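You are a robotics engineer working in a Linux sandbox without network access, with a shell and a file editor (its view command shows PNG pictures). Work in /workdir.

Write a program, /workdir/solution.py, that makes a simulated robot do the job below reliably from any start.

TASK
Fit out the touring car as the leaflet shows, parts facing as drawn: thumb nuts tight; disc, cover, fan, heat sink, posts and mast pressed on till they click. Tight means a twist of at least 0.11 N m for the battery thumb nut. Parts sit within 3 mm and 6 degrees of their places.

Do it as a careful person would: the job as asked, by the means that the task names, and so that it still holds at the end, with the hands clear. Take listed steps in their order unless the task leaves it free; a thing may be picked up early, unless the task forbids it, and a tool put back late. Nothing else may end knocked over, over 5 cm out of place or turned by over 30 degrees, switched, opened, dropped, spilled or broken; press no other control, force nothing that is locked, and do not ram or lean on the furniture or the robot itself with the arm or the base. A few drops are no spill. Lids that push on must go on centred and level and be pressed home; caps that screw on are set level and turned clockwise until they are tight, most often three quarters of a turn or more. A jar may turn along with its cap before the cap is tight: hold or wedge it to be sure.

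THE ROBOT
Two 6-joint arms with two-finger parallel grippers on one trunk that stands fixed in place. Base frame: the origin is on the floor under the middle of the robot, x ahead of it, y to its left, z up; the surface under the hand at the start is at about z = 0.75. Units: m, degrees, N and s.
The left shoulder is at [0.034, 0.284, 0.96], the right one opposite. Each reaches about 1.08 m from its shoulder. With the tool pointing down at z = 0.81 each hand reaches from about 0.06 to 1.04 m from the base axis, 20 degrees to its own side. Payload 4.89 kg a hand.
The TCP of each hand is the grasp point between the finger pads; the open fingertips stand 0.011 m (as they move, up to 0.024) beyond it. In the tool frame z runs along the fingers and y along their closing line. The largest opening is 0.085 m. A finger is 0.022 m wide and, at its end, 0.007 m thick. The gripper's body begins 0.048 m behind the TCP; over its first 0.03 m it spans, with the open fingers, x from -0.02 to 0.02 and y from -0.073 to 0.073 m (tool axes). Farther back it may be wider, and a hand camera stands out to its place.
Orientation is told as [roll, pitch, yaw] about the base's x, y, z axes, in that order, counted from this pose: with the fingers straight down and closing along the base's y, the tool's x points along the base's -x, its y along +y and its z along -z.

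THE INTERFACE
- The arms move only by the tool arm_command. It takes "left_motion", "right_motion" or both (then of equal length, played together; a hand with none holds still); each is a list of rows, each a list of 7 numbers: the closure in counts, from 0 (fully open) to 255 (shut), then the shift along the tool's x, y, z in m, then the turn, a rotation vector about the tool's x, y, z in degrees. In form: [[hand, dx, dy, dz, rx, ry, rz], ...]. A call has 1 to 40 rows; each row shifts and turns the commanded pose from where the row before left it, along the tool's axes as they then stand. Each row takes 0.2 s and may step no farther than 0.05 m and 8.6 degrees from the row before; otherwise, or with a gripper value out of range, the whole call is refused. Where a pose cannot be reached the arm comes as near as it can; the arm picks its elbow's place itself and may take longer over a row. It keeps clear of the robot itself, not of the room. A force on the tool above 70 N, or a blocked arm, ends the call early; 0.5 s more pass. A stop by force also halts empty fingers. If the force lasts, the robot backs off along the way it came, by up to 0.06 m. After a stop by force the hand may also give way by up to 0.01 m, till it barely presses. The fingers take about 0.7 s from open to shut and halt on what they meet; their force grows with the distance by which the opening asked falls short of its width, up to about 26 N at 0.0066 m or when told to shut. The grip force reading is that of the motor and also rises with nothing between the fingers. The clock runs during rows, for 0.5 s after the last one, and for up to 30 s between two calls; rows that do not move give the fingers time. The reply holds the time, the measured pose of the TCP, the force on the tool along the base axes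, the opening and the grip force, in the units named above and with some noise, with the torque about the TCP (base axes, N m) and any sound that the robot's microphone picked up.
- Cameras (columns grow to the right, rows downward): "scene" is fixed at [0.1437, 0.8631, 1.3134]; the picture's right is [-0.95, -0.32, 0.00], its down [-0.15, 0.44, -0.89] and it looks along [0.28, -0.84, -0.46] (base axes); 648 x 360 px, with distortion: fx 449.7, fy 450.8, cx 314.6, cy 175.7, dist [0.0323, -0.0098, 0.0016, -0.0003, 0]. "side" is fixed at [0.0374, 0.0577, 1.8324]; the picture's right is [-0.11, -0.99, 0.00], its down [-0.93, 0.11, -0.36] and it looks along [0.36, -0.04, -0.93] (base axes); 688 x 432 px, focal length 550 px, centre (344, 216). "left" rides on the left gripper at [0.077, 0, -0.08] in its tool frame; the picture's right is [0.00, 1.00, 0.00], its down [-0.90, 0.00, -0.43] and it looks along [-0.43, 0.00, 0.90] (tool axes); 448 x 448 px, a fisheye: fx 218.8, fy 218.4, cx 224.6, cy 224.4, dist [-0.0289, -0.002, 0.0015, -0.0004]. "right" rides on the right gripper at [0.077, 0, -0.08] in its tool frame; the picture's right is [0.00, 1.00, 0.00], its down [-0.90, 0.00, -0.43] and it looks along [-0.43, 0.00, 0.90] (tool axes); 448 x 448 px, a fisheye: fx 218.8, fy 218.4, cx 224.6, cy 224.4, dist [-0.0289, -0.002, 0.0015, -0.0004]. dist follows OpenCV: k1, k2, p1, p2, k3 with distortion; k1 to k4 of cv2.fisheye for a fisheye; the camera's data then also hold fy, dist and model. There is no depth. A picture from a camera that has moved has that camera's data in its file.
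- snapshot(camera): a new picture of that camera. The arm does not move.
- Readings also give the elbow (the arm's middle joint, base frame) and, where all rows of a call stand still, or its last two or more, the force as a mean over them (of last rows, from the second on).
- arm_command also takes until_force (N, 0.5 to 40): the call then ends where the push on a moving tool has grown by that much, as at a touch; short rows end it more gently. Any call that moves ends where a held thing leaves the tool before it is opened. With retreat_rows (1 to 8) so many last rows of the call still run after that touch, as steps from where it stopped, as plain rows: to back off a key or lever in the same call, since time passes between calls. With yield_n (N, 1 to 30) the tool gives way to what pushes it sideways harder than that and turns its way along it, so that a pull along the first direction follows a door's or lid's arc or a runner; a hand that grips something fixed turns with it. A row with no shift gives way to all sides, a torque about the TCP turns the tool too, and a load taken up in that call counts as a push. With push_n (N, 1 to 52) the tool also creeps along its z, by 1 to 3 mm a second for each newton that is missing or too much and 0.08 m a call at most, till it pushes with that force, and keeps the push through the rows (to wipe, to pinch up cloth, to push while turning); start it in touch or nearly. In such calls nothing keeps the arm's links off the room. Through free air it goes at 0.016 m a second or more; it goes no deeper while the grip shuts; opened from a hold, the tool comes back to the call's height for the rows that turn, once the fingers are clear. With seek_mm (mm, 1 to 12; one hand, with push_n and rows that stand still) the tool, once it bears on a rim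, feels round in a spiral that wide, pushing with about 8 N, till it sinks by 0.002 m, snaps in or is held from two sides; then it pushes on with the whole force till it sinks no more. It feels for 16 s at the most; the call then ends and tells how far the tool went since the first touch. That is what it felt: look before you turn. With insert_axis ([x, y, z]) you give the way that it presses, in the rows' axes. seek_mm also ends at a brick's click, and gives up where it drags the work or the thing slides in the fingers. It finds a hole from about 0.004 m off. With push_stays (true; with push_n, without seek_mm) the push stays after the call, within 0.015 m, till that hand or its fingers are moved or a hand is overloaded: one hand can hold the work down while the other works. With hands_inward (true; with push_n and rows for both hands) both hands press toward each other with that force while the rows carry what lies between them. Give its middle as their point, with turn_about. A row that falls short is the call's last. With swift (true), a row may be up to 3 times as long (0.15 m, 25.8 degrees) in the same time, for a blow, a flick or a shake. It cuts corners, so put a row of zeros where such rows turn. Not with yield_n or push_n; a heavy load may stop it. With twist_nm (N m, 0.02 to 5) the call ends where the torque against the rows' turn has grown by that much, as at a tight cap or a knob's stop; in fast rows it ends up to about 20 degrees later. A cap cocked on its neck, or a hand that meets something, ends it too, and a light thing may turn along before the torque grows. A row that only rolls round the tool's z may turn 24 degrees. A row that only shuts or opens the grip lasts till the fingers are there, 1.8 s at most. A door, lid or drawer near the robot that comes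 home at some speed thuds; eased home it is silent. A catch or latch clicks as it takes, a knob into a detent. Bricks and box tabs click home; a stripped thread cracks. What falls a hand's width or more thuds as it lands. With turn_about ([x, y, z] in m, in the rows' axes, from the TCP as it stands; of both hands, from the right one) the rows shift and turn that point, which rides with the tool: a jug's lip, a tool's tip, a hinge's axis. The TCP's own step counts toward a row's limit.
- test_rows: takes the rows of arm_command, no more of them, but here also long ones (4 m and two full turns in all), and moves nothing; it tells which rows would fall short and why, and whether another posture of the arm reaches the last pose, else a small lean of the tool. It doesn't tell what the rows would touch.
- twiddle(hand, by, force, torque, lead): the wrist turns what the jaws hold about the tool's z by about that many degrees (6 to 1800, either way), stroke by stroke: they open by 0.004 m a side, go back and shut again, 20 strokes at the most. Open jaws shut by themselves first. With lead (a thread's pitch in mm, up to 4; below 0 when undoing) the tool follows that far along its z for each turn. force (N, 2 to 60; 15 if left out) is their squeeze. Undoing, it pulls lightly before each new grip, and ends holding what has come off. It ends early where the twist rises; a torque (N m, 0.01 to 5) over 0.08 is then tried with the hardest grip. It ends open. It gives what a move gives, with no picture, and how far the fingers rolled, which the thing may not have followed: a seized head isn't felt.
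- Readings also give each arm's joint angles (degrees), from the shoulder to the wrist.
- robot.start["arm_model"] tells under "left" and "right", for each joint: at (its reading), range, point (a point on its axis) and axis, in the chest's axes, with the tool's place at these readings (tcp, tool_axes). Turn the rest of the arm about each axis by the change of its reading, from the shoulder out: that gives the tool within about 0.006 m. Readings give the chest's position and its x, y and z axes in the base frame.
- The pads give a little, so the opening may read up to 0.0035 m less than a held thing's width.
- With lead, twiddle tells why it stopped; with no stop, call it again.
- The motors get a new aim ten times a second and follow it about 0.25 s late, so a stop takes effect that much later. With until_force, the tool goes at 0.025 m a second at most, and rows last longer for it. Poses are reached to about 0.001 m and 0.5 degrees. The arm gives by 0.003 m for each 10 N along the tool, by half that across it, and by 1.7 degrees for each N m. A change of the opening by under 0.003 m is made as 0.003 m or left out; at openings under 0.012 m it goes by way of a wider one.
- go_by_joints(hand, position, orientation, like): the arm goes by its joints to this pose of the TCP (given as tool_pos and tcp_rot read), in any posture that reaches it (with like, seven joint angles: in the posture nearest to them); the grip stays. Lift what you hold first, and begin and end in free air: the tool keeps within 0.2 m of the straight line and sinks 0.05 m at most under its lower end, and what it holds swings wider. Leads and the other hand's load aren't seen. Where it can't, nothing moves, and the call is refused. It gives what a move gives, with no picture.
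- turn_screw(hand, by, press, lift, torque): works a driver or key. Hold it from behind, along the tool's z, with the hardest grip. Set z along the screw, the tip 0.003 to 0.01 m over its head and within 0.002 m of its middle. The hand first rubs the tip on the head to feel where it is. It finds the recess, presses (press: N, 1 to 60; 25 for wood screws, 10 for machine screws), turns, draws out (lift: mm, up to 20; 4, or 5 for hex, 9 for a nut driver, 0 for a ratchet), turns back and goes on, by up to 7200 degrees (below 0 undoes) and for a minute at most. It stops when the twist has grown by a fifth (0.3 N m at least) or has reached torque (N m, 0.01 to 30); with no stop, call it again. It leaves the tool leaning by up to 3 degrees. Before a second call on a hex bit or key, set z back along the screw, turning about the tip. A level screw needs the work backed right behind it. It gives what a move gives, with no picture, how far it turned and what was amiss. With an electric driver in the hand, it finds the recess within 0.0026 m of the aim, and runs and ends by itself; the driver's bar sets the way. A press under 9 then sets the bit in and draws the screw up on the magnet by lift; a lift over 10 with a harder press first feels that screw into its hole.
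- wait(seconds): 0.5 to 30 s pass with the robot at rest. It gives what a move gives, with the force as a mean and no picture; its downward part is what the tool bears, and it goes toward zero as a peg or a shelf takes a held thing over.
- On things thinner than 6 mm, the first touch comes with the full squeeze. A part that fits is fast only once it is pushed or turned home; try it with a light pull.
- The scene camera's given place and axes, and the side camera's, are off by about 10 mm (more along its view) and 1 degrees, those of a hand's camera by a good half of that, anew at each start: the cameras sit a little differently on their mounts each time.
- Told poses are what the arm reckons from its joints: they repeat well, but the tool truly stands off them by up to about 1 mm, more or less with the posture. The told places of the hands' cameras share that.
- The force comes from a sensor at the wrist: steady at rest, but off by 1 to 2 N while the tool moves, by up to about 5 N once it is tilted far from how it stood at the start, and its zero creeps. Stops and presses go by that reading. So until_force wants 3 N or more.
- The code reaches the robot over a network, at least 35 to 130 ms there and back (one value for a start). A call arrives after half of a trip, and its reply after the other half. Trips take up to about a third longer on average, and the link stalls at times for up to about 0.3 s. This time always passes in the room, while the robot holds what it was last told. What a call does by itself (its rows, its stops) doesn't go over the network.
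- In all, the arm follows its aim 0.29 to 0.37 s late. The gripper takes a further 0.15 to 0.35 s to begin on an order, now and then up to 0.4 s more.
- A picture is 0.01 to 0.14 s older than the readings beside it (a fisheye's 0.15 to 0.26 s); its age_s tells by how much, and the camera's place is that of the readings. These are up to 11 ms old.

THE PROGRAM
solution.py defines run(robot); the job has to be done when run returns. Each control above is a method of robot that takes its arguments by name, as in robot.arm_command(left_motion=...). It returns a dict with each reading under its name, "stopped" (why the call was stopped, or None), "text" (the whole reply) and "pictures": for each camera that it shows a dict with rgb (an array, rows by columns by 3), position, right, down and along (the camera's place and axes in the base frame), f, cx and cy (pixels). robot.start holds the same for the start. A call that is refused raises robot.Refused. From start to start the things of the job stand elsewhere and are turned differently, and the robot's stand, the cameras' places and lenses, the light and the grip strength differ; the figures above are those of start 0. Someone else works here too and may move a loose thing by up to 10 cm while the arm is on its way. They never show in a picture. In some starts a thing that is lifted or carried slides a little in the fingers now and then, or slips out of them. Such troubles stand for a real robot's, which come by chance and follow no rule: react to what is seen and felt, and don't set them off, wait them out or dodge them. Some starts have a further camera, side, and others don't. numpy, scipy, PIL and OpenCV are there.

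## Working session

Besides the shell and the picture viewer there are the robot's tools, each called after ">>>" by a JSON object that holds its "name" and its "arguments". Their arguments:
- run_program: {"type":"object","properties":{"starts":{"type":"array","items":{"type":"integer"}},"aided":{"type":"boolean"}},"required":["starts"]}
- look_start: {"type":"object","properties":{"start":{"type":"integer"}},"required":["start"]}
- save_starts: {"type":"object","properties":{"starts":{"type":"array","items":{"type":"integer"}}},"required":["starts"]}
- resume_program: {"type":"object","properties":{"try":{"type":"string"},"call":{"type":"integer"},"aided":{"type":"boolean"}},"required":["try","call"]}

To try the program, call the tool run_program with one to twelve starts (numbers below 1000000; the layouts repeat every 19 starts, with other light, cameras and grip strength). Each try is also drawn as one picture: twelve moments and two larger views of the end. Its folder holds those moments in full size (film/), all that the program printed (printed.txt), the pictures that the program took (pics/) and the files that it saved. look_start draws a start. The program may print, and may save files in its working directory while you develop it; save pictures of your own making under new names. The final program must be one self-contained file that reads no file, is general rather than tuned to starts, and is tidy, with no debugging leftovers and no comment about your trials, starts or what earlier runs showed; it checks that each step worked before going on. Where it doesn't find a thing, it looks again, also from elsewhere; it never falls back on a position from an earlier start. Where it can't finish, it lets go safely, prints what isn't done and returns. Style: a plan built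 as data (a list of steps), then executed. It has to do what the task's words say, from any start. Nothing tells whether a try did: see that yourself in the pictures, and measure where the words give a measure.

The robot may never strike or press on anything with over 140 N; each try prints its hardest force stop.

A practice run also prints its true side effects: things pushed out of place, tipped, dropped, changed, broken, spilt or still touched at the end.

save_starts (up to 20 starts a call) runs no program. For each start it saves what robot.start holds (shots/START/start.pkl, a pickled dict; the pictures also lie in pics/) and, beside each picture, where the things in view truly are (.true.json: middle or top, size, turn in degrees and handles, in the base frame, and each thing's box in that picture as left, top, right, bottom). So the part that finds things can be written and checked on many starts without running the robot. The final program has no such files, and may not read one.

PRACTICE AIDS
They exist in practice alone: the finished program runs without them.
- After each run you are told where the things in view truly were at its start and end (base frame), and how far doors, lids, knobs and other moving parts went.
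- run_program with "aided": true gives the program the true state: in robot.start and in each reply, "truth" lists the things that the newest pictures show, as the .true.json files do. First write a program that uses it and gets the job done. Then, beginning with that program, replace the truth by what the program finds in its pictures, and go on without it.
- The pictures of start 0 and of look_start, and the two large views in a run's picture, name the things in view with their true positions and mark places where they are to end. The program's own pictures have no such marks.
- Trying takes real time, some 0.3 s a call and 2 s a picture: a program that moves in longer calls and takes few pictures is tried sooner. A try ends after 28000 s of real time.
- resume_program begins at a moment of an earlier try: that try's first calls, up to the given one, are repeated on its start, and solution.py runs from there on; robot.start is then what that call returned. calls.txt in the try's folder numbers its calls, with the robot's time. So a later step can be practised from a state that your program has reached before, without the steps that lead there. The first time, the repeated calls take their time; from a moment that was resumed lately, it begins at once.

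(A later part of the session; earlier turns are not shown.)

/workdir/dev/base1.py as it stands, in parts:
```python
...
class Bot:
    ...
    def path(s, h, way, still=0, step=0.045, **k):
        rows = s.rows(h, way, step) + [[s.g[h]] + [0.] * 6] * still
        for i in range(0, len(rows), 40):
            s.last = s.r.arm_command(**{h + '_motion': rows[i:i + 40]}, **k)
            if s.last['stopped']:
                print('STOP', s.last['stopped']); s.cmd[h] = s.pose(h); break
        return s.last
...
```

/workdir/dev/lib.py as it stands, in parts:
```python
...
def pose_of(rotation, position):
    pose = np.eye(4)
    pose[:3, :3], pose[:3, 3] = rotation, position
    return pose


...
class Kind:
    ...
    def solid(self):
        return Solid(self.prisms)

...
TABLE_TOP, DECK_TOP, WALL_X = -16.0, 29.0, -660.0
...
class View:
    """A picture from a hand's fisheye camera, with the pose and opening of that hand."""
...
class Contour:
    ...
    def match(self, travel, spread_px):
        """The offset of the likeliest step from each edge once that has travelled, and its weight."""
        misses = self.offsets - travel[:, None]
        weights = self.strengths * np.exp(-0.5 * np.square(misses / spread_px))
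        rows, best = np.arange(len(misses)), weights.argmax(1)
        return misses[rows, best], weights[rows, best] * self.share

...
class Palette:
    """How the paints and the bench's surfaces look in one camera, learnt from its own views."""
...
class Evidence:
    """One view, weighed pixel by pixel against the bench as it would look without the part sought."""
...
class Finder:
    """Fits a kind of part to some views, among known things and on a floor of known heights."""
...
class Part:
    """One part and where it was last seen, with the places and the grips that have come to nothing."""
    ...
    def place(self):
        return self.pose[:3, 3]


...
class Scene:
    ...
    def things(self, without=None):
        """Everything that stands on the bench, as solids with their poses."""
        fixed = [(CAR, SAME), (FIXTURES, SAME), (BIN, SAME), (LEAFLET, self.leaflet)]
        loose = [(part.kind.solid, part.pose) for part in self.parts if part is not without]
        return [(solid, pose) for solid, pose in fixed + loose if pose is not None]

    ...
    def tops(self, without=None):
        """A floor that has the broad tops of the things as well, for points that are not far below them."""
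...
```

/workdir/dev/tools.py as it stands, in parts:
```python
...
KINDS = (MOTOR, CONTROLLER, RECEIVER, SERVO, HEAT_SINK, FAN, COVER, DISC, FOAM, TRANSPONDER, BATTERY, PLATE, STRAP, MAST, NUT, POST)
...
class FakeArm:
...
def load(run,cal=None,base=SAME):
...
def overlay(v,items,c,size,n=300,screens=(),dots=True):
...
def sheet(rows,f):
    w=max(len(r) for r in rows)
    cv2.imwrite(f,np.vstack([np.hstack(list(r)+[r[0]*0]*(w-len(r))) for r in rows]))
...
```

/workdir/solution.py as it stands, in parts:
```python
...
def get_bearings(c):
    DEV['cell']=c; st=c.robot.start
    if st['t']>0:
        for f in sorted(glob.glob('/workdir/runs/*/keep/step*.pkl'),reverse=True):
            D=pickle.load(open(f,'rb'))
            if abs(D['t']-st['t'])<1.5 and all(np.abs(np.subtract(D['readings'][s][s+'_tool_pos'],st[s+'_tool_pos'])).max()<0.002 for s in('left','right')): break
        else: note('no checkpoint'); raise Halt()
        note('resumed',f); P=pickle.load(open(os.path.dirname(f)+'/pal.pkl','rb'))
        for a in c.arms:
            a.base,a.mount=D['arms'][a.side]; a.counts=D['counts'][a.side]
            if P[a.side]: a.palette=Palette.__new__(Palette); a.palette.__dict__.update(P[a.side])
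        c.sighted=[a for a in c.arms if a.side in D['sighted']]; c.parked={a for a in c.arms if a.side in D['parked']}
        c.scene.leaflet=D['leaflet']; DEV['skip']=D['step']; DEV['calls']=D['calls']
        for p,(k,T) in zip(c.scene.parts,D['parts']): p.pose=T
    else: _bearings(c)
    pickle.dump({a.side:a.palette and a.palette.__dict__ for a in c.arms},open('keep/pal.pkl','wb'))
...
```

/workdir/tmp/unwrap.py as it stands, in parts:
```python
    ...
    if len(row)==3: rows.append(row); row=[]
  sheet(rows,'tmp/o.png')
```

```bash
cd /workdir
cut -c1-170 runs/014_start1/log.txt | head -120; grep -h "end cpu" runs/014*/log.txt
```

```text
37 55 left agreement 0.78 glare [np.float64(0.002162388392857143), np.float64(0.0)]
68 112 right agreement 0.77 glare [np.float64(0.002162388392857143), np.float64(0.0)]
68 112 missing []
68 112 motor
74 155   seen 0.72 odds 2.6 [-430.8   31.2    2.8] [  -0.  -43. -166.]
74 155   misfit 357.8 -44.2 166.6 
74 155   grip right seats=True c1.0 0/0 w60+10/10 to [-73.  32.  47.] [0. 0. 0.]
78 166   took: left 1.3 width 60.0/60.0 [-0.5 -0.1 -0.1]
82 176       hand: 0.61 usual=True across -0.0 along 1.7 turn -1.0 slid=False
84 181       > until_force=4 z=61.2 F=[ 0. -0. -0.] w=60.0 TOUCH 
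84 181   at [-0.1  0.3  0. ]
84 181   at [-0.1  0.3  0. ]
93 196   seen 0.64 odds 1.9 [-73.2  32.7  47.1] [-0.  1. -0.]
93 196   misfit 0.7 0.1 0.6 
93 196 speed controller
100 216   seen 0.60 odds 0.6 [ 257.2 -126.9   -5.1] [ -0.   1. -12.]
100 216   misfit 325.9 -44.6 12.5 
100 216   grip left seats=False c0.8 1/0 w34+7/10 to [340.   34.   10.8] [  0.   0. -30.]
104 228   took: left 0.8 width 33.9/34.0 [0.  0.  1.1]
108 236       > until_force=3 z=26.4 F=[ 0. -0.  1.] w=33.9 TOUCH 
108 236   down: left 0.6
117 252   seen 0.59 odds 1.4 [339.7  33.7  11.2] [ -0.   0. -30.]
117 252   misfit 364.7 -28.3 29.8 
117 252   grip left seats=True c0.7 0/0 w32+10/10 to [-25.   36.   39.5] [0. 0. 0.]
121 262   took: left 0.5 width 31.9/32.0 [-0.2 -0.1  0.7]
125 272       hand: 0.63 usual=True across 0.5 along 1.3 turn -6.6 slid=True
127 276       > until_force=4 z=62.4 F=[-0.  0.  2.] w=31.9 TOUCH 
127 276   at [-0.8 -0.3  0.4]
127 276   at [-0.8 -0.3  0.4]
136 294   seen 0.59 odds 0.7 [-24.6  35.7  39.4] [-0. -2. -0.]
136 294   misfit 0.5 -0.1 1.8 
136 294 receiver
142 309   seen 0.78 odds 2.5 [ 185.9 -119.9    1.4] [  0. -47. 104.]
142 309   misfit 226.9 -35.6 87.5 
142 309   grip left seats=False c1.5 17/30 w22+10/10 to [340.   34.    8.3] [  0.   0. 180.]
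147 325   took: left 0.5 width 22.0/22.0 [ 0.  -0.7  0.2]
151 334   down: left 0.3
160 349   seen 0.66 odds 2.6 [340.9  34.2   8.3] [  0.   1. 180.]
160 349   misfit 319.9 -28.7 0.5 
160 349   grip left seats=True c0.7 1/0 w22+10/10 to [21. 36. 37.] [  0.   0. 180.]
164 359   took: left 1.0 width 22.0/22.0 [-0.6  0.5  0. ]
168 367       hand: 0.69 usual=True across -0.3 along 1.5 turn -3.8 slid=False
170 372       > until_force=4 z=67.0 F=[-1.  1. -0.] w=22.0 TOUCH 
170 372   at [ 0.4 -0.   5.1]
171 389       > push_n=10 seek_mm=3 z=61.6 F=[-1.  4.  8.] w=22.0  
171 389   at [ 0.7  0.2 -0.3]
180 406   seen 0.65 odds 2.0 [21.5 36.6 37.4] [  -1.   -0. -180.]
180 406   misfit 0.8 0.4 0.8 
180 406 servo
186 421   seen 0.54 odds 1.7 [204.   97.6  21.8] [ -2.  -0. -14.]
186 421   misfit 145.7 -27.7 13.9 
186 421   grip left seats=True c0.1 2/0 w20+10/10 to [72.  36.  49.5] [0. 0. 0.]
190 432   took: left 0.7 width 20.3/20.0 [-0.7  0.9  0.2]
194 439       hand: 0.65 usual=True across -0.1 along 0.4 turn -2.0 slid=False
196 444       > until_force=4 z=73.8 F=[-0.  1. -1.] w=20.0 TOUCH 
196 444   at [ 0.6 -0.1  7.3]
197 461       > push_n=10 seek_mm=3 z=67.9 F=[0. 0. 0.] w=20.0 it sank and bears again, or is held from two sides 
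197 461   at [0.8 1.  1.4]
206 477   seen 0.56 odds 0.5 [73.1 36.4 49.3] [-0. -1. -1.]
206 477   misfit 1.2 -0.2 1.4 
206 477 heat sink
213 497   seen 0.57 odds 2.8 [-403.3  -64.2    1. ] [ -3.  27. 148.]
213 497   misfit 344.1 -63.3 41.4 
213 497   grip right seats=True c2.4 27/0 w26+10/10 to [-73.   32.   64.3] [  0.   0. 180.]
214 501   TROUBLE there is no free way
222 517   seen 0.55 odds 2.7 [-403.1  -64.2    1. ] [ -4.  27. 147.]
222 517   misfit 343.8 -63.3 41.5 
222 517   grip right seats=True c2.4 27/0 w26+10/10 to [-73.   32.   64.3] [  0.   0. 180.]
223 521   TROUBLE there is no free way
231 537   seen 0.55 odds 2.7 [-403.   -64.1    1. ] [ -4.  27. 147.]
231 537   misfit 343.8 -63.3 41.4 
231 537   grip right seats=True c2.9 4/30 w26+10/10 to [-73.   32.   64.3] [  0.   0. 180.]
235 549   took: left 0.6 width 26.1/26.0 [ 0.   0.5 -0.6]
239 558       hand: 0.54 usual=False across -1.4 along 6.0 turn 27.0 slid=True
241 562       > until_force=4 z=103.3 F=[-0.  1. -0.] w=26.1 TOUCH 
241 562   at [-0.9 -0.8 12.2]
242 566       > push_n=25 seek_mm=3 z=88.1 F=[-1.  0.  2.] w=26.1 it sank and bears again, or is held from two sides 
242 566   at [-1.6 -0.9 -2.6]
243 568       > push_n=28 z=87.9 F=[-7. -1. 28.] w=26.1  
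245 573   TROUBLE the right arm did not arrive: it fell short
253 585   seen 0.43 odds 0.7 [-72.2  30.3  73.1] [  0.  -2. 180.]
253 585   misfit 1.9 8.8 2.5 
253 585   grip right seats=True c1.2 2/0 w26+10/10 to [-73.   32.   64.3] [  0.   0. 180.]
257 594   took: left 0.5 width 0.0/26.0 [ 0.  -0.5 -0.3]
259 598   TROUBLE the fingers did not close on it
267 620   seen 0.41 odds 1.5 [-75.8  33.7  67.7] [ 4. -6. -0.]
267 620   misfit 3.3 3.4 7.1 
267 620   grip left seats=True c1.4 7/0 w26+10/10 to [-73.   32.   64.3] [0. 0. 0.]
271 629   took: left 0.8 width 26.1/26.0 [0.1 0.1 0.4]
275 634       hand: 0.69 usual=True across -1.7 along 6.6 turn 6.0 slid=True
277 639       > until_force=4 z=94.3 F=[-1.  1.  1.] w=26.1 TOUCH 
277 639   at [0.9 0.1 0.5]
277 639   at [0.9 0.1 0.5]
278 641       > push_n=28 z=88.1 F=[-5.  5. 23.] w=26.1  snap
280 646   TROUBLE the left arm did not arrive: it fell short
288 657   seen 0.58 odds 1.8 [-72.9  32.2  64.9] [-2. -1. -1.]
288 657   misfit 0.2 0.6 2.9 fast
288 657 fan
294 677   seen 0.56 odds 0.5 [ 308.  -127.7   -3.1] [-10. -89. 100.]
294 677   misfit 371.0 -55.9 89.4 
294 677   grip left seats=False c3.9 44/30 w25+10/10 to [340.   34.    8.8] [  0. -15.  90.]
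298 692   took: left 0.3 width 24.9/25.0 [ 0.  -1.5  0.7]
302 700   down: left 0.5
311 716   seen 0.76 odds 1.7 [339.8  36.    6.3] [-0.  0. -0.]
311 716   misfit 364.8 -46.5 0.3 
311 716   grip left seats=True c0.9 0/0 w25+10/10 to [-25.   36.   52.8] [0. 0. 0.]
315 726   took: left 0.6 width 24.9/25.0 [-0.8 -0.1  0.2]
319 735       hand: 0.59 usual=True across -0.2 along -0.1 turn -1.5 slid=False
321 740       > until_force=4 z=76.9 F=[-1.  0.  1.] w=24.9 TOUCH 
321 740   at [-0.4 -0.5  1.1]
321 740   at [-0.4 -0.5  1.1]
322 742       > push_n=28 z=75.2 F=[-7.  4. 29.] w=24.9  snap
324 746   TROUBLE the left arm did not arrive: it fell short
332 762   seen 0.64 odds 0.7 [-25.2  35.6  52.8] [-0.  0. -0.]
332 762   misfit 0.5 -0.0 0.6 fast
332 762 cover
338 776   seen 0.77 odds 2.4 [233.3 -44.3   6.8] [ -1.   0. 156.]
338 776   misfit 227.0 -35.9 23.9 
338 776   grip left seats=True c0.8 1/0 w29+10/7 to [21.  36.  42.7] [  0.   0. 180.]
342 786   took: left 0.4 width 28.7/29.0 [-0.2  0.2  0.3]
3336 7761 end cpu 733
787 2112 end cpu 159
1002 2522 end cpu 222
1807 5014 end cpu 497
845 2237 end cpu 170
949 2398 end cpu 198
1158 3098 end cpu 364
1158 3349 end cpu 376
```

```bash
cd /workdir && cat > dev/lg.py <<'EOF'
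"""lg.py RUN_START [name-or-call [last call]]: compact log"""
import sys,re
L=[l.rstrip() for l in open(f'/workdir/runs/{sys.argv[1].replace("_","_start")}/log.txt')]
a=sys.argv[2:] ; out=[]; on=not a; prev=None
for l in L:
    m=re.match(r'(\d+) (\d+) (.*)',l)
    if not m:
        if on: out.append(l)
        continue
    n,t,s=int(m[1]),m[2],m[3]; head=not s.startswith(' ')
    if a and a[0].isdigit(): on=int(a[0])<=n<=int(a[1])
    elif a and head: on=any(s.startswith(x) for x in a)
    if not on or s==prev: continue
    prev=s
    s=re.sub(r'\s+',' ',s).strip().replace('[ ','[').replace(' ]',']'); s=re.sub(r'\.(?=[ \]])','',s).replace('-0 ','0 ').replace('-0]','0]')
    for x,y in (('it sank and bears again, or is held from two sides','SANK'),('until_force','uf'),('push_n','push'),('seek_mm','seek'),(' usual=True',''),(' usual=False',' OTHER'),(' slid=False',''),('slid=True','SLID'),('across ',''),('along ',''),('turn ',''),('seats=True','SEAT'),('seats=False','SPOT'),('the twist at the wrist rose to the torque asked for','TIGHT'),(' arm did not arrive',''),('odds ','o'),(' TOUCH',''),('took: left','took'),('width ','w')): s=s.replace(x,y)
    s=re.sub(r'> uf=\d+ z=\S+ (F=\[[^\]]*\]) w=\S+',r'T\1',s); s=re.sub(r'(took \S+ \S+) \[.*',r'\1',s)
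    if 'SEAT' in s: s=s[:s.index(' to ')]
    out.append((f'\n#{n} t{t} ' if head else f'\n {n} ' if s.startswith('seen') else '| ')+s)
print(' '.join(out))
EOF
python3 dev/lg.py 014_1 338 800
```

```text
 338 seen 0.77 o2.4 [233.3 -44.3 6.8] [-1 0 156] | misfit 227.0 -35.9 23.9 | grip left SEAT c0.8 1/0 w29+10/7 | took 0.4 w28.7/29.0 | hand: 0.67 -0.3 -0.8 0.6 | TF=[-1 0 2] | at [0.7 -0.7 8.8] | > push=25 seek=3 z=60.9 F=[-1 0 3] w=28.7 SANK snap | at [-0.1 0.3 -0.5] 
 358 seen 0.79 o2.7 [21.2 36.2 42.4] [-1 2 180] | misfit 0.3 -0.3 2.4 fast 
#358 t819 disc 
 364 seen 0.67 o2.0 [209 12.6 4.8] [1 0 51] | misfit 129.3 -64.9 1.0 | grip left SEAT c1.9 1/0 w20+10/10 | took 0.1 w19.7/20.0 | hand: 0.00 -0.8 2.3 0.9 | TF=[-1 0 0] | at [-0.3 0.5 0.6] | > push=28 z=85.8 F=[-7 3 25] w=19.7 snap | TROUBLE the left: it fell short 
 385 seen 0.69 o2.2 [82.1 36.3 70.2] [-1 -1 29] | misfit 0.5 0.5 1.7 fast 
#385 t872 foam bumper 
 391 seen 0.71 o0.7 [150.5 168.2 9.7] [0 -1 90] | misfit 173.1 -28.3 89.8 | grip left SEAT c2.3 1/0 w36+10/10 | took 0.8 w24.9/36.0 | hand: 0.18 0.4 0.9 -0.8 | TF=[0 0 1] | at [0.2 -0.1 31.4] | > push=10 seek=3 z=59.2 F=[-1 0 0] w=36.0 SANK | at [0.6 0.6 -0.7] 
 412 seen 0.71 o0.7 [191.8 1.1 38.6] [0 0 0] | misfit 1.2 0.6 0.3 
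#412 t935 transponder 
 420 seen 0.65 o2.5 [-311.4 99.5 6.7] [0 3 11] | misfit 418.9 -28.3 11.5 | grip right SEAT c1.2 3/0 w24+10/10 | took 0.4 w24.1/24.0 | hand: 0.64 0.1 2.8 0.3 | TF=[0 1 1] | at [-0.5 0.6 0.8] 
 440 seen 0.65 o2.6 [85 -35.3 34.4] [-1 1 0] | misfit 0.7 -0.6 0.9 
#440 t999 battery 
 446 seen 0.57 o2.1 [-221.7 40.8 12.6] [3 0 118] | misfit 233.7 -28.9 118.0 | grip right SEAT c1.0 3/0 w47+7/10 | took 0.9 w47.6/47.0 | hand: 0.54 -0.2 2.4 -1.6 | TF=[0 0 -1] | at [-0.3 -0.3 6] | > push=10 seek=3 z=63.0 F=[1 0 -2] w=47.3 SANK | at [-0.7 0.8 -0.5] 
 466 seen 0.56 o1.5 [-0.1 -32.3 41.3] [3 0 0] | misfit 0.7 -0.2 2.9 
#466 t1058 bumper plate 
 473 seen 0.75 o2.4 [-28.2 98.3 6.7] [0 0 103] | misfit 233.9 -46.6 77.4 | grip left SEAT c0.8 1/0 w7+10/10 | took 0.2 w7.2/6.6 | hand: 0.71 -0.1 -0.1 0.8 | at [0.1 0.3 -0.8] 
 493 seen 0.79 o2.7 [184.3 0.3 54] [0 0 0] | misfit 0.4 0.7 0.4 
#493 t1124 strap 
 500 seen 0.81 o2.5 [-125 160.2 6.3] [-2 0 0] | misfit 230.1 -54.0 1.7 | grip right SEAT c0.6 2/0 w7+10/10 | took 0.8 w8.1/7.0 | hand: 0.79 0.3 -0.4 -0.8 | TF=[-2 0 1] | at [0.1 0.2 0.6] 
 519 seen 0.74 o2.4 [-0.3 -32.5 60.8] [-1 0 0] | misfit 0.6 0.5 0.6 
#519 t1184 thumb nut 
 526 seen 0.65 o1.9 [-33.2 245.5 -10] [0 1 -23] | misfit 293.6 -72.7 1.1 | grip left SEAT c0.7 1/0 w16+10/10 | took 0.9 w14.8/16.0 | hand: 0.58 -0.3 1.8 -3.3 | TF=[-1 0 1] | at [0.3 0.2 5] 
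 545 seen 0.74 o2.1 [60.3 -32.7 68] [1 -1 15] | misfit 0.4 5.3 1.0 | twiddled [0.8 0.6 -1] None | twiddled [0.9 0.3 -1.2] None | > by=1080 torque=0.16 lead=0.8 z=87.9 F=[-1 0 0] w=23.2 TIGHT | twiddled [0.4 0.1 -1.4] TIGHT 
 560 seen 0.63 o2.0 [60.5 -32.8 63.1] [1 0 16] | misfit 0.6 0.4 1.5 fast 
#560 t1429 thumb nut 
 567 seen 0.76 o2.6 [-195.2 125.2 5.8] [0 -2 3] | misfit 208.1 -56.9 1.9 | grip right SEAT c0.9 2/0 w16+10/10 | took 0.6 w15.7/16.0 | hand: 0.73 -0.3 1.9 -0.2 | TF=[-1 -1 0] | at [-0.2 0.1 4.8] 
 586 seen 0.73 o1.8 [-60.1 -32.9 67.6] [1 1 14] | misfit 0.1 4.9 1.5 | twiddled [0 0.6 -2.4] None | twiddled [-0.6 1 -2.8] None | > by=1080 torque=0.16 lead=0.8 z=85.9 F=[-1 0 0] w=24.1 TIGHT | twiddled [0.2 0.5 -3] TIGHT 
 601 seen 0.67 o1.5 [-60 -32.4 63] [1 -1 16] | misfit 0.6 0.3 1.3 fast 
#601 t1670 mast 
 607 seen 0.77 o2.3 [-354.8 107.6 43.1] [0 0 -10] | misfit 310.3 -28.7 0.1 | grip right SEAT c0.1 0/0 w5+10/10 | took 0.4 w3.2/4.6 | > z=166.7 F=[-1 0 0] w=0.0 the held thing left the tool | TROUBLE the right: stopped in row 5 (right hand): the held thing left the tool; the commanded pose is now the measured one 
 622 seen 0.74 o2.5 [-355.2 107.2 43.5] [0 0 -30] | misfit 310.4 -28.3 0.1 | grip right SEAT c0.1 0/0 w5+10/10 | took 0.5 w3.2/4.6 | hand: 0.00 0.1 1.0 0.8 | TF=[-1 0 1] | at [-0.5 -0.3 8.6] | > push=25 seek=3 z=70.9 F=[-1 -1 3] w=3.2 SANK snap | at [0 0.4 -7.9] 
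 643 seen 0.61 o1.4 [-86.8 -48.2 72.3] [0 0 -64] | misfit 0.8 0.5 0.2 fast 
#643 t1760 post 
 650 seen 0.66 o2.6 [298.6 149.1 8.2] [-88 42 8] | misfit 165.3 -64.8 88.6 | grip left SEAT c7.3 29/60 w13+4/7 | TROUBLE the left: it fell short 
 660 seen 0.70 o2.4 [298.6 149 7.1] [85 73 -178] | misfit 165.2 -65.9 88.6 | grip left SEAT c11.7 29/60 w13+4/4 | took 0.6 w12.8/13.0 | hand: 0.63 -0.3 0.4 1.1 | at [0.2 -0.1 3.7] 
 680 seen 0.62 o2.4 [184.5 30.1 74.4] [0 0 142] | misfit 0.5 1.4 0.3 | TF=[0 0 2] | > push=34 z=119.7 F=[-5 1 33] w=0.0 snap | pressed [-0.5 -0.9 -1.7] | TROUBLE the left: it fell short 
 693 seen 0.69 o1.9 [184.2 30 73.4] [0 0 136] | misfit 0.2 0.4 0.1 fast 
#693 t1879 post 
 699 seen 0.55 o2.2 [332.2 102.7 7.4] [-59 -86 -130] | misfit 199.0 -65.6 87.9 | grip left SEAT c5.3 58/30 w13+7/10 | took 0.6 w12.8/13.0 | hand: 0.00 -2.2 2.4 4.6 SLID | TF=[1 -2 1] | at [-0.2 0.2 6.8] | > push=25 seek=3 z=72.2 F=[0 -2 2] w=12.8 SANK snap | at [-0.8 0.1 -1.2] 
 719 seen 0.60 o1.7 [183.8 -30 73.6] [0 -1 70] | misfit 0.2 0.6 0.7 fast 
#719 t1947 post 
 725 seen 0.67 o2.4 [-44.6 191.6 7.4] [-88 -35 55] | misfit 194.7 -91.3 88.4 | grip left SEAT c4.7 58/30 w13+7/10 | took 0.9 w12.8/13.0 | hand: 0.00 -1.3 -0.2 7.2 SLID | TF=[0 1 1] | at [0.1 0.7 7.3] | > push=25 seek=3 z=98.4 F=[-1 2 1] w=12.8 SANK snap | at [0 0.7 -1.5] 
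 745 seen 0.63 o1.5 [-150.1 28.5 98.8] [0 0 -96] | misfit 0.5 0.1 0.3 fast 
#745 t2010 post 
 751 seen 0.56 o2.4 [123.3 236.2 -8.2] [89 5 31] | misfit 380.2 -106.9 89.1 | grip left SEAT c7.7 29/60 w13+7/4 | took 0.9 w12.8/13.0 | hand: 0.00 0.3 0.3 -0.9 | TF=[0 1 -1] | at [-0.2 -0.3 7.4] | > push=25 seek=3 z=95.8 F=[0 1 1] w=12.8 SANK | at [-0.6 0.5 1.8] 
 773 seen 0.62 o1.6 [-149.8 -27.5 100.1] [0 0 -132] | misfit 0.5 1.4 0.2 | TF=[0 0 1] | > push=34 z=144.8 F=[-3 2 34] w=0.0 snap | pressed [-0.9 -0.9 -2.3] | TROUBLE the left: it fell short 
 786 seen 0.62 o2.1 [-150.2 -27.4 98.5] [-1 0 -158] | misfit 0.7 -0.2 0.9 fast 
#787 t2112 end cpu 159
```

```bash
cd /workdir && python3 dev/lg.py 014_2 foam | cut -c1-420; python3 dev/lg.py 014_5 foam | cut -c1-420 | head -8; python3 dev/lg.py 014_14 foam | cut -c1-300 | head -5
```

```text
#334 t728 foam bumper 
 340 seen 0.76 o1.1 [154.8 190 9.3] [0 0 -64] | misfit 193.5 -28.7 63.8 | grip left SEAT c2.3 0/0 w36+10/10 | took 0.4 w24.4/36.0 | hand: 0.34 OTHER 3.4 27.4 -14.8 SLID | TF=[0 0 2] | at [-0.2 -0.5 15.4] | > push=10 seek=3 z=97.1 F=[-2 1 11] w=24.4 | at [0 -0.5 10.4] 
 360 seen 0.76 o1.3 [226.4 10.6 9.2] [0 0 173] | misfit 36.4 -28.8 173.2 | drag [30.3 -17.5 0] slant 0 | TF=[0 0 1] | > push=5 z=39.1 F=[0 0 0] w=0.0 
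 372 seen 0.66 o1.1 [226.2 10.6 9.5] [0 0 173] | misfit 36.2 -28.5 173.2 | drag [30.3 -17.5 0] slant 0 | TF=[0 0 1] | > push=5 z=39.1 F=[0 0 0] w=0.0 
 384 seen 0.66 o1.1 [226.5 10.8 9.5] [0 0 173] | misfit 36.5 -28.5 173.3 | drag [30.3 -17.5 0] slant 0 | TF=[0 0 1] | > push=5 z=38.5 F=[0 0 1] w=0.0 
 396 seen 0.65 o1.2 [226.1 10.6 9.3] [0 0 173] | misfit 36.1 -28.7 173.3 | drag [30.3 -17.5 0] slant 0 | TF=[0 0 1] | > push=5 z=38.8 F=[0 0 0] w=0.0 
 408 seen 0.69 o1.1 [226.1 10.5 8.9] [-180 -1 173] | misfit 36.0 -29.1 173.4 | drag [30.3 -17.5 0] slant 0 | TF=[0 0 0] | > push=5 z=38.9 F=[-1 0 0] w=0.0 
 420 seen 0.67 o1.2 [226.4 10.6 9.5] [0 0 173] | misfit 36.4 -28.5 173.3 | drag [30.3 -17.5 0] slant 0 | TF=[0 0 1] | > push=5 z=38.0 F=[0 0 0] w=0.0 
 432 seen 0.67 o1.1 [226.3 10.5 9.3] [0 0 173] | misfit 36.2 -28.7 173.4 | drag [30.3 -17.5 0] slant 0 | TF=[-1 0 1] | > push=5 z=38.2 F=[0 0 0] w=0.0 
 444 seen 0.68 o1.1 [226.1 10.6 9.3] [0 0 173] | misfit 36.1 -28.7 173.2 | drag [30.3 -17.5 0] slant 0 | TF=[0 0 0] | > push=5 z=39.1 F=[0 0 0] w=0.0 
 456 seen 0.68 o1.2 [226.1 10.7 9.2] [0 0 173] | misfit 36.1 -28.8 173.5 | drag [30.3 -17.5 0] slant 0 | TF=[0 0 0] | > push=5 z=37.8 F=[0 0 0] w=0.0 
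 468 seen 0.68 o1.2 [226.3 10.6 9.2] [0 0 173] | misfit 36.3 -28.8 173.3 | drag [30.3 -17.5 0] slant 0 | TF=[-1 0 1] | > push=5 z=38.3 F=[0 0 0] w=0.0 
 480 seen 0.70 o1.1 [226.1 10.5 9.4] [0 0 173] | misfit 36.0 -28.6 173.4 | drag [30.3 -17.5 0] slant 0 | TF=[0 0 0] | > push=5 z=38.6 F=[0 0 0] w=0.0 
 492 seen 0.70 o1.1 [226.3 10.6 9.2] [0 0 173] | misfit 36.3 -28.8 173.3 | drag [30.3 -17.5 0] slant 0 | TF=[-1 0 0] | > push=5 z=38.5 F=[0 0 0] w=0.0 
 504 seen 0.67 o1.0 [226.3 10.5 9.5] [0 0 173] | misfit 36.2 -28.5 173.3 | drag [30.3 -17.5 0] slant 0 | TF=[-1 0 1] | > push=5 z=38.9 F=[0 0 0] w=0.0 
 516 seen 0.68 o1.2 [226.2 10.7 9.4] [0 0 173] | misfit 36.2 -28.6 173.4 | drag [30.3 -17.5 0] slant 0 | TF=[0 0 1] | > push=5 z=38.7 F=[0 0 0] w=0.0 
 528 seen 0.69 o1.1 [226.2 10.4 9.2] [0 0 173] | misfit 36.2 -28.8 173.4 | drag [30.3 -17.5 0] slant 0 | TF=[0 0 1] | > push=5 z=38.8 F=[0 0 0] w=0.0 
 540 seen 0.66 o1.1 [226.2 10.6 9.6] [0 0 173] | misfit 36.2 -28.4 173.2 | drag [30.3 -17.5 0] slant 0 | TF=[-1 0 1] | > push=5 z=38.7 F=[0 0 0] w=0.0 
 552 seen 0.69 o1.1 [226.4 10.5 9.3] [0 0 173] | misfit 36.3 -28.7 173.4 | drag [30.3 -17.5 0] slant 0 | TF=[0 0 1] | > push=5 z=38.8 F=[0 0 0] w=0.0 | GAVE UP

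#448 t1023 foam bumper 
 454 seen 0.71 o1.0 [150.6 195 9.5] [0 0 67] | misfit 199.3 -28.5 66.5 | grip left SEAT c2.3 0/0 w36+10/10 | took 0.6 w25.1/36.0 | hand: 0.37 OTHER 2.4 26.0 -13.6 SLID | TF=[1 -1 1] | at [0 -0.3 17.2] | > push=10 seek=3 z=91.6 F=[1 0 1] w=25.1 SANK | at [-0.7 -1.1 7] 
 475 seen 0.70 o1.3 [224.7 11.4 9.5] [0 0 -177] | misfit 35.0 -28.5 176.7 | drag [20 0 0] slant 0 | TF=[0 0 0] | > push=5 z=40.0 F=[-1 -2 5] w=0.0 
 488 seen 0.61 o1.2 [224.8 11.4 9.5] [0 0 -177] | misfit 35.1 -28.5 176.7 | drag [20 0 0] slant 0 | TF=[-1 0 1] | > push=5 z=40.5 F=[-1 -4 5] w=0.0 
 500 seen 0.61 o1.3 [224.8 11.1 9.7] [0 0 -177] | misfit 35.0 -28.3 176.7 | drag [20 0 0] slant 0 | TF=[-1 0 1] | > push=5 z=39.9 F=[-1 -3 4] w=0.0 
 512 seen 0.61 o1.2 [224.7 11.3 9.8] [0 0 -177] | misfit 35.0 -28.2 176.7 | drag [20 0 0] slant 0 | TF=[0 0 0] | > push=5 z=40.0 F=[0 -3 3] w=0.0 
 524 seen 0.61 o1.2 [224.7 11.3 9.6] [0 0 -177] | misfit 35.0 -28.4 176.7 | drag [20 0 0] slant 0 | TF=[0 0 0] | > push=5 z=39.7 F=[-1 -2 3] w=0.0 

#388 t850 foam bumper 
 394 seen 0.69 o0.2 [108.6 214.4 4.1] [3 36 95] | misfit 229.9 -33.9 99.3 | grip left SPOT c4.9 53/45 w36+7/10 to [270 -26 9.4] [0 0 150] | TROUBLE the left: it fell short 
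 404 seen 0.71 o0.4 [108.8 214.1 3.6] [4 37 96] | misfit 229.6 -34.4 99.7 | grip left SPOT c8.4 53/45 w36+7/10 to [270 -26 9.4] [0 0 150] | TROUBLE the left: it fell short 
 414 seen 0.72 o0.4 [108.7 214.3 3.6] [4 37 95] | misfit 229.7 -34.4 99.7 | grip left SPOT c11.4 53/45 w36+7/10 to [270 -26 9.4] [0 0 150] | TROUBLE the left: it fell short 
```

```bash
cd /workdir && python3 dev/lg.py 014_0 left right missing motor speed receiver servo heat | cut -c1-500 | head -40
```

```text
#37 t53 left agreement 0.70 glare [np.float64(0.001390106823979592), np.float64(0.0282405931122449)] 
#68 t108 right agreement 0.78 glare [np.float64(0.001390106823979592), np.float64(0.0282405931122449)] 
#68 t108 missing [] 
#68 t108 motor 
 74 seen 0.65 o2.3 [-359.1 180.9 18.2] [-180 0 -5] | misfit 322.5 -28.8 174.7 | grip right SEAT c1.6 2/0 w60+7/10 | took 0.2 w59.9/60.0 | hand: 0.58 -0.3 1.2 17.3 SLID | TF=[-1 0 1] | at [0.4 -0.3 0.5] 
 93 seen 0.63 o1.9 [-72.5 32 47.5] [1 -3 0] | misfit 0.5 0.5 15.0 | grip right SEAT c1.5 15/0 w60+10/10 | took 1.0 w59.9/60.0 | hand: 0.65 -0.5 0.5 -3.9 | TF=[0 0 0] | at [0.3 -0.2 0.6] 
 112 seen 0.64 o1.9 [-73.3 32.4 47.3] [0 0 -1] | misfit 0.5 0.3 1.2 
#112 t229 speed controller 
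 119 seen 0.53 o2.1 [211.7 66.8 11.1] [-1 0 75] | misfit 238.7 -28.4 74.5 | grip left SEAT c4.9 15/15 w32+7/7 | took 0.9 w31.9/32.0 | hand: 0.61 -0.1 2.8 -0.8 | TF=[0 -1 0] | at [0.2 -0.3 5.3] | > push=10 seek=3 z=62.8 F=[0 -1 2] w=31.9 SANK | at [1.7 -0.5 1.1] 
 139 seen 0.48 o0.7 [-25 35.6 39.4] [1 2 -1] | misfit 0.4 -0.1 2.0 
#139 t304 receiver 
 145 seen 0.72 o2.0 [202.2 215.1 1.1] [31 20 151] | misfit 254.8 -35.9 49.7 | grip left SPOT c2.1 20/30 w30+10/10 to [200 164 8.3] [0 0 90] | took 0.8 w30.0/30.0 | down: left 0.8 
 162 seen 0.69 o2.7 [199.6 163.1 8.8] [-1 1 90] | misfit 219.2 -28.2 89.7 | grip left SEAT c0.8 2/0 w22+10/10 | took 0.3 w22.1/22.0 | hand: 0.79 0.3 1.5 -0.8 | TF=[1 0 0] | at [0 -0.2 0.9] 
 181 seen 0.76 o2.4 [21.3 35.7 37.4] [0 0 0] | misfit 0.4 0.4 0.6 
#181 t396 servo 
 187 seen 0.43 o0.9 [217.2 -146 4.5] [0 -1 57] | misfit 232.8 -45.0 57.5 | grip left SEAT c0.1 1/0 w20+10/10 | took 1.1 w19.9/20.0 | hand: 0.57 -0.5 2.6 -0.8 | TF=[0 0 1] | at [0.3 -0.8 0.6] 
 206 seen 0.49 o0.7 [72.6 34.7 50.3] [-2 0 0] | misfit 1.5 0.8 2.5 
#206 t453 heat sink 
 213 seen 0.28 o0.7 [-299.1 -177.8 4.8] [-124 -23 -155] 
 227 seen 0.56 o2.4 [-290.3 -181 -7.7] [0 0 101] | misfit 304.3 -72.0 79.4 | grip right SEAT c1.1 0/0 w37+10/7 | took 0.8 w37.2/37.0 | hand: 0.54 -0.5 0.6 -1.0 | TF=[1 2 2] | at [0.1 -0.3 1.1] | > push=28 z=81.0 F=[-1 -1 23] w=37.2 snap | TROUBLE the right: it fell short 
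 248 seen 0.42 o1.4 [-76.8 31.8 66.4] [-2 -21 -1] | misfit 3.8 2.1 20.7 fast | grip right SEAT c1.6 21/0 w26+10/10 | took 0.3 w26.3/26.0 | > z=127.1 F=[0 1 0] w=26.0 pop | hand: 0.62 OTHER -2.1 10.0 30.1 SLID | TF=[1 1 1] | at [0.3 0.5 11.3] | > push=25 seek=3 z=94.3 F=[-1 0 3] w=26.0 SANK | at [-2.5 -0.5 3.6] | hand: 0.59 OTHER -2.7 -6.4 15.7 SLID | TF=[2 2 3] | down: left 16.2 | TROUBLE it slid in the fingers 
 274 seen 0.33 o0.9 [-63.7 27.7 65.2] [-2 23 -5] 
 333 seen 0.31 o1.5 [-71.4 31.3 67.7] [0 -4 171] | TROUBLE it is nowhere to be seen 
 436 seen 0.32 o1.0 [-66.4 30.6 67] [-4 -10 179] 
 494 seen 0.33 o0.7 [-62.7 27.6 64.5] [-5 33 -5] | TROUBLE it cannot be made out 
 553 seen 0.31 o1.4 [-70.1 28.5 69.3] [-5 11 -3] 
 611 seen 0.29 o0.9 [-63.3 31.5 65.8] [-1 24 7] | TROUBLE it is nowhere to be seen 
 714 seen 0.36 o1.0 [-64.1 31.6 67] [-11 -17 175] | misfit 8.9 2.7 21.7 | grip left SEAT c1.6 21/0 w37+10/7 | took 0.4 w20.7/37.0 | TROUBLE the left: it fell short 
 728 seen 0.37 o1.5 [-65.2 30.5 70.9] [-178 -21 179] | misfit 8.0 6.6 159.3 | grip left SPOT c17.6 34/60 w37+10/10 to [200 164 13.3] [-90 0 -90] | TROUBLE there is no free way 
 737 seen 0.37 o1.5 [-65.1 30.5 71] [180 -20 180] | misfit 8.1 6.7 160.0 | grip left SPOT c17.6 35/60 w37+10/10 to [200 164 13.3] [90 0 -90] | took 0.2 w6.7/37.0 | TROUBLE the left: it fell short | GAVE UP
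```

```bash
cd /workdir && cat >> dev/tools.py <<'EOF'
import lib,glob
lib.note=note; lib.KEEP=lambda *a:None; lib.show_pose=show_pose; lib.DEBUG=lambda *a:None
def kept(run,call):
    """keep file at or just before a call: (views, scene, part, D)"""
    d=f'/workdir/runs/{run.replace("_","_start")}/keep'; fs=[f for f in sorted(glob.glob(d+'/[0-9]*.pkl')) if int(os.path.basename(f)[:4])<=int(call)]
    D=pickle.load(open(fs[-1],'rb')); A={h:FakeArm(h,*x) for h,x in D['arms'].items()}; V=[]
    P=pickle.load(open(d+'/pal.pkl','rb'))
    for h,a in A.items():
        if P[h]: a.palette=Palette.__new__(Palette); a.palette.__dict__.update(P[h])
    for x in D['views']:
        v=View.__new__(View); v.__dict__.update(x); v.rgb=cv2.imdecode(x['png'],1); v.arm=A[x['side']]; V.append(v)
    S=Scene([Part(KINDS[k],T) for k,T in D['parts']],D['leaflet']); D['tag']=fs[-1][-9:-4]; D['file']=fs[-1]
    if D['index'] is not None: p=S.parts[D['index']]
    elif D['kind'] is not None:
        p=Part(KINDS[D['kind']],D['pose']); ps=[q for q in S.parts if q.kind is p.kind]
        S.parts=[q for q in S.parts if q.kind is not p.kind or len(ps)>1]
    else: p=None
    return V,S,p,D
def finder_of(V,S,p):
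    th=S.things(p); return Finder(p.kind,[Evidence(v,th) for v in V],th,ground if p.place[2]<DECK_TOP else S.tops(p))
def logged_pose(run,call):
    import re
    for l in open(f'/workdir/runs/{run.replace("_","_start")}/log.txt'):
        if l.startswith(f'{call} ') and ' seen ' in l:
            a,b=[np.array(x.split(),float) for x in re.findall(r'\[([^\]]*)\]',l)]
            return pose_of(Rotation.from_euler('xyz',b,degrees=True).as_matrix(),a)
EOF
cat > tmp/kv.py <<'EOF'
from tools import *
# kv.py run:call ... [-n no dots] [-sSIZE]
rows=[]; size=None; dots='-n' not in sys.argv; row=[]
for a in sys.argv[1:]:
    if a.startswith('-s'): size=float(a[2:])
for a in sys.argv[1:]:
    if a[0]=='-': continue
    run,call=a.split(':'); V,S,p,D=kept(run,call); T=logged_pose(run,call); T=p.pose if T is None else T
    for v in V[:3]:
        im=overlay(v,[(p.kind.solid,T)],T[:3,3],size or 2*p.kind.solid.radius+30,n=240,screens=S.things(p)+[v.hand],dots=dots)
        cv2.putText(im,a,(2,12),0,.4,(0,255,255)); row.append(im)
sheet([row[i:i+6] for i in range(0,len(row),6)],'tmp/o.png')
EOF
./py tmp/kv.py 014_1:231 014_1:253 014_1:267 014_1:288 014_0:248 014_0:274 014_1:239 014_1:275 014_0:235 014_0:256 014_0:84 014_2:348 -n
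```

```text
(no output)
```

View /workdir/tmp/o.png

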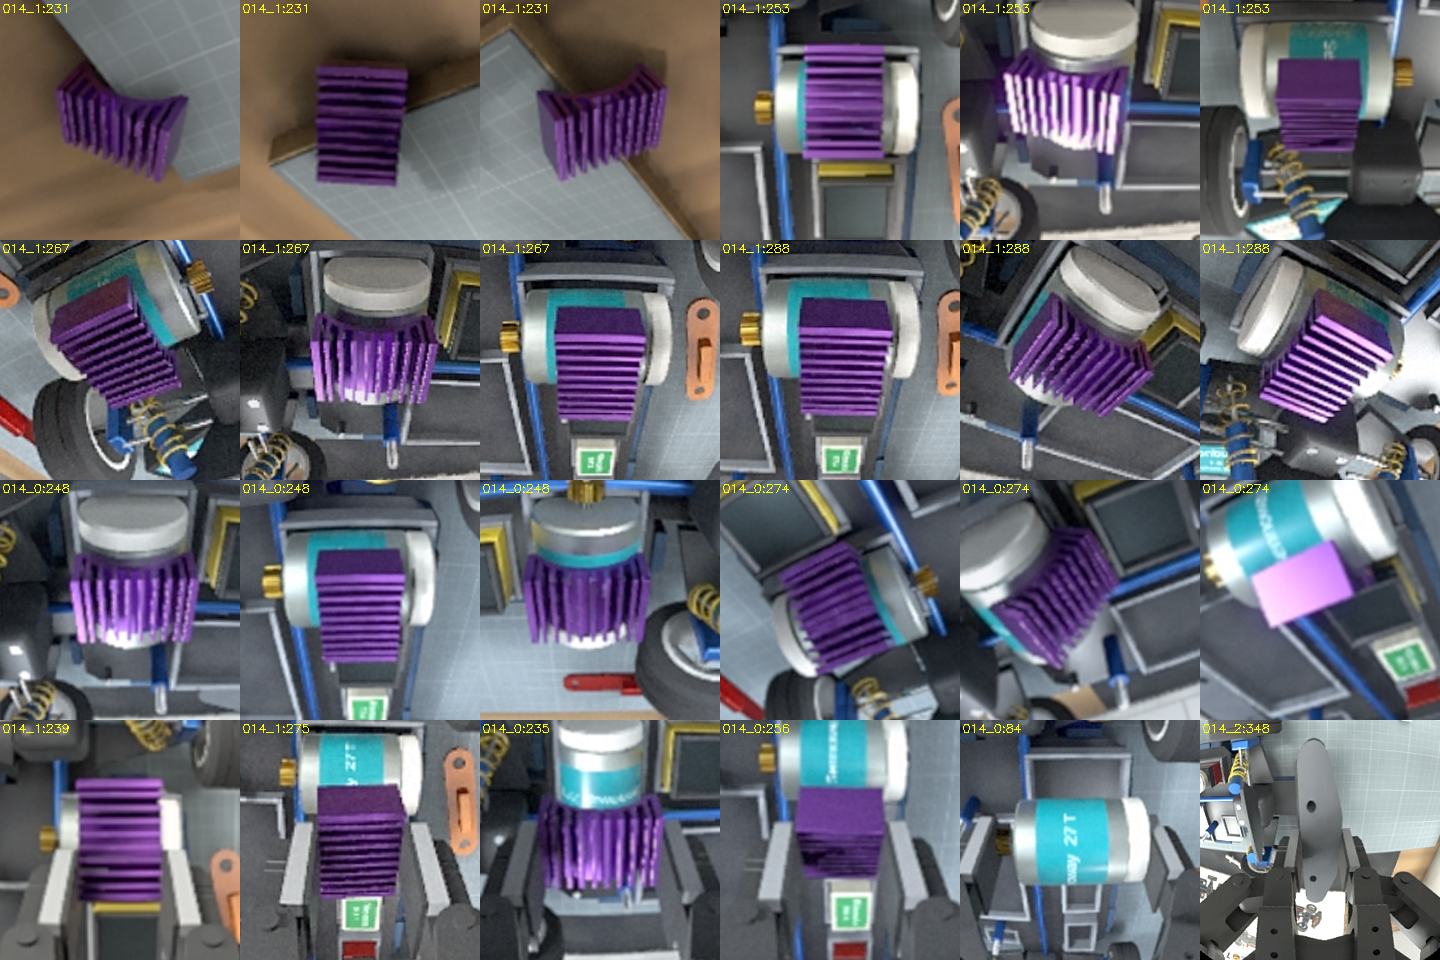

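```bash
cd /workdir && python3 dev/lg.py 014_7 mast | cut -c1-700; python3 dev/lg.py 014_16 mast | cut -c1-700 | head -12
```

```text
#587 t1633 mast 
 593 seen 0.76 o2.3 [-355.1 107.4 43.2] [0 0 -72] | misfit 310.4 -28.6 0.1 | grip right SEAT c0.1 0/0 w5+10/10 | took 1.1 w3.2/4.6 | hand: 0.49 0.0 0.9 0.2 | TF=[0 1 2] | at [0 -0.2 1.6] | > push=28 z=82.3 F=[-2 -1 19] w=3.2 snap | TROUBLE the right: it fell short 
 614 seen 0.49 o0.7 [-87.6 -48.9 36.5] [0 1 -10] | misfit 0.6 -35.3 1.0 fast | grip right SEAT c0.1 1/0 w5+10/10 | took 1.6 w12.0/4.6 | TROUBLE the fingers did not close on it 
 628 seen 0.40 o1.2 [-87.2 -50.2 74.9] [4 -2 -145] | misfit 1.2 3.1 4.4 fast | grip left SEAT c0.1 4/0 w5+10/10 | took 0.7 w3.2/4.6 | hand: 0.34 OTHER 8.6 -6.2 -16.4 SLID | TROUBLE the pose is out of reach | TF=[-1 2 -8] 
 649 seen 0.47 o1.9 [-90.5 -67.4 70.3] [0 0 110] | misfit 18.7 -1.5 0.5 | grip left SEAT c0.1 0/0 w5+10/10 | took 0.9 w4.0/4.6 | hand: 0.00 OTHER 9.8 11.1 -40.2 SLID | TF=[-1 1 -10] | TF=[-1 0 -10] | at [-0.8 -0.5 7.9] | > push=25 seek=3 z=101.3 F=[-1 1 -8] w=4.0 SANK | at [-2.5 -1.7 -1] | > push=28 z=101.4 F=[-4 3 16] w=4.0 | TROUBLE the left: it fell short 
 672 seen 0.52 o1.2 [-88.1 -53 75.4] [0 0 83] | misfit 4.1 3.6 0.4 | grip left SEAT c0.0 0/0 w5+10/10 | took 0.8 w3.2/4.6 | hand: 0.36 -1.4 1.8 -0.7 SLID | TF=[-2 2 -10] | TF=[0 1 -8] | at [-0.8 -0.1 13.7] | > push=25 seek=3 z=96.1 F=[-1 2 -7] w=3.2 SANK | at [-1.1 -4.2 3.6] | hand: 0.00 OTHER 7.9 -1.4 -26.1 SLID | TF=[-1 2 -11] | TF=[-2 2 -10] | at [0.4 0.5 13.9] | > push=25 seek=5 z=96.5 F=[-2 2 -8] w=3.5 SANK | at [-1.1 -2.6 4.1] | TROUBLE the left: it fell short | TF=[1 0 -9] 
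 702 seen 0.45 o1.5 [-81.6 -58.5 72.6] [-1 -1 56] | misfit 11.0 0.8 1.4 | grip left SEAT c0.1 1/0 w5+10/10 | took 0.7 w3.2/4.6 | hand: 0.35 0.2 2.8 5.0 SLID | TF=[-1 0 -6] | at [0 0.3 5] | > push=25 seek=3 z=79.1 F=[-1 0 -3] w=3.5 SANK | at [-1 -1.2 -1.1] | > push=28 z=78.9 F=[-6 3 20] w=3.2 | TROUBLE the left: it fell short 
 725 seen 0.52 o1.2 [-90.9 -51.4 75.3] [0 -1 23] | misfit 4.6 3.5 1.4 | grip left SEAT c0.1 1/0 w5+10/10 | took 0.5 w3.2/4.6 | hand: 0.00 OTHER 4.9 -5.0 -24.3 SLID | TF=[0 1 -5] | at [0.3 0.7 7.6] | > push=25 seek=3 z=97.1 F=[4 1 -4] w=3.2 | at [-2.8 0.5 3.7] | hand: 0.00 OTHER 9.7 -3.9 -16.9 SLID | TF=[0 1 -9] | at [0.2 -0.2 12.7] | > push=25 seek=5 z=96.7 F=[-2 2 -8] w=3.2 SANK | at [0.4 -3.6 3.4] | TF=[-1 1 -12] | down: left 16.3 | TROUBLE it did not go in 
 755 seen 0.50 o1.6 [-83.1 -60.4 74.8] [0 0 -2] | misfit 12.1 3.0 0.0 | grip left SEAT c0.0 0/0 w5+10/10 | took 0.6 w3.2/4.6 | hand: 0.00 OTHER -8.6 -1.8 -11.0 SLID | TF=[-1 1 -12] | TF=[-2 1 -11] | at [-1 -0.7 18.2] | > push=25 seek=3 z=95.2 F=[-2 1 -6] w=3.5 SANK | at [1 -5.2 4.3] | hand: 0.00 OTHER 6.8 -8.7 -23.4 SLID | TF=[0 0 -11] | TF=[-1 1 -11] | at [0.8 -1.8 17.8] | > push=25 seek=5 z=97.0 F=[-2 0 -9] w=3.5 SANK | at [0.5 -6.4 6.2] | TF=[-1 0 -11] | down: left 21.0 | TROUBLE it did not go in | GAVE UP

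#810 t2360 mast 
 816 seen 0.73 o2.3 [-354.7 107.4 43.1] [0 0 -57] | misfit 310.0 -28.7 0.1 | grip right SEAT c0.1 0/0 w5+10/10 | took 1.1 w3.2/4.6 | hand: 0.44 -0.9 1.1 0.3 | TF=[0 0 1] | at [0.4 0.1 1.3] | > push=28 z=84.1 F=[-2 -2 19] w=3.2 snap | TROUBLE the right: it fell short 
 837 seen 0.44 o0.6 [-88.3 -50.5 36.6] [-3 0 -35] | misfit 2.0 -35.2 3.0 fast | grip right SEAT c0.3 3/0 w5+10/10 | took 1.0 w11.9/4.6 | TROUBLE the fingers did not close on it 
 852 seen 0.43 o0.7 [-93.1 -39.9 75.4] [-2 2 -106] | misfit 10.9 3.6 3.0 fast | grip left SEAT c0.1 3/0 w5+10/10 | took 0.8 w4.1/4.6 | hand: 0.32 OTHER 10.5 2.0 -31.0 SLID | TF=[0 -1 -7] | TF=[-2 -2 -7] | at [-0.8 0.8 12.9] | > push=25 seek=3 z=110.2 F=[-2 3 -2] w=4.3 | at [-2.7 -1.8 8.7] | hand: 0.00 1.2 0.2 3.7 SLID | TF=[-1 0 -7] | TF=[0 -1 -7] | at [-2.7 -1 31.2] | > push=25 seek=5 z=112.9 F=[-2 0 0] w=4.9 SANK | at [-5.9 -5.9 12.1] | > z=150.6 F=[-1 0 1] w=0.0 the held thing left the tool thud | TROUBLE the left: stopped in row 10 (left hand): the held thing left the tool; the commanded pose is now the measured one 
 880 seen 0.61 o1.3 [-87 -44.6 72.1] [-1 -2 127] | misfit 4.4 0.3 2.1 | grip left SEAT c0.1 2/0 w5+10/10 | took 0.7 w3.2/4.6 | hand: 0.40 0.6 -1.8 -1.0 | TF=[0 -3 -6] | TF=[1 -4 -5] | at [-1.4 -0.8 28.1] | > push=25 seek=3 z=94.3 F=[-1 -1 -3] w=3.2 SANK | at [-4.5 -5.4 3.4] | hand: 0.42 0.3 -1.9 -1.4 | TF=[-2 2 -8] | TF=[-1 -1 -7] | at [-4.3 -5.3 31] | > push=25 seek=5 z=96.5 F=[-2 -1 0] w=3.2 SANK | at [-7.2 -11.7 5.7] | TROUBLE the left: it fell short | TF=[0 -3 -4] 
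 910 seen 0.65 o1.4 [-96.6 -54.4 75.1] [0 0 -48] | misfit 11.0 3.3 0.2 | grip left SEAT c0.0 0/0 w5+10/10 | took 0.6 w4.1/4.6 | TF=[-3 -1 -6] | TROUBLE it did not come free 
 926 seen 0.61 o1.3 [-96.8 -54 75.3] [0 0 -8] | EXCEPTION Traceback (most recent call last):   File "solution.py", line 2403, in fit     try: _fit(self)          ~~~~^^^^^^   File "solution.py", line 2083, in fit     if self.advance():        ~~~~~~~~~~~~^^   File "solution.py", line 2098, in advance     note("  misfit %.1f %.1f %.1f" % step.misfit(part.pose), "fast" * self.fast)                                                              ~~~~~~~^~~~~~~~~~~ TypeError: can't multiply sequence by non-int of type 'numpy.bool' 
```

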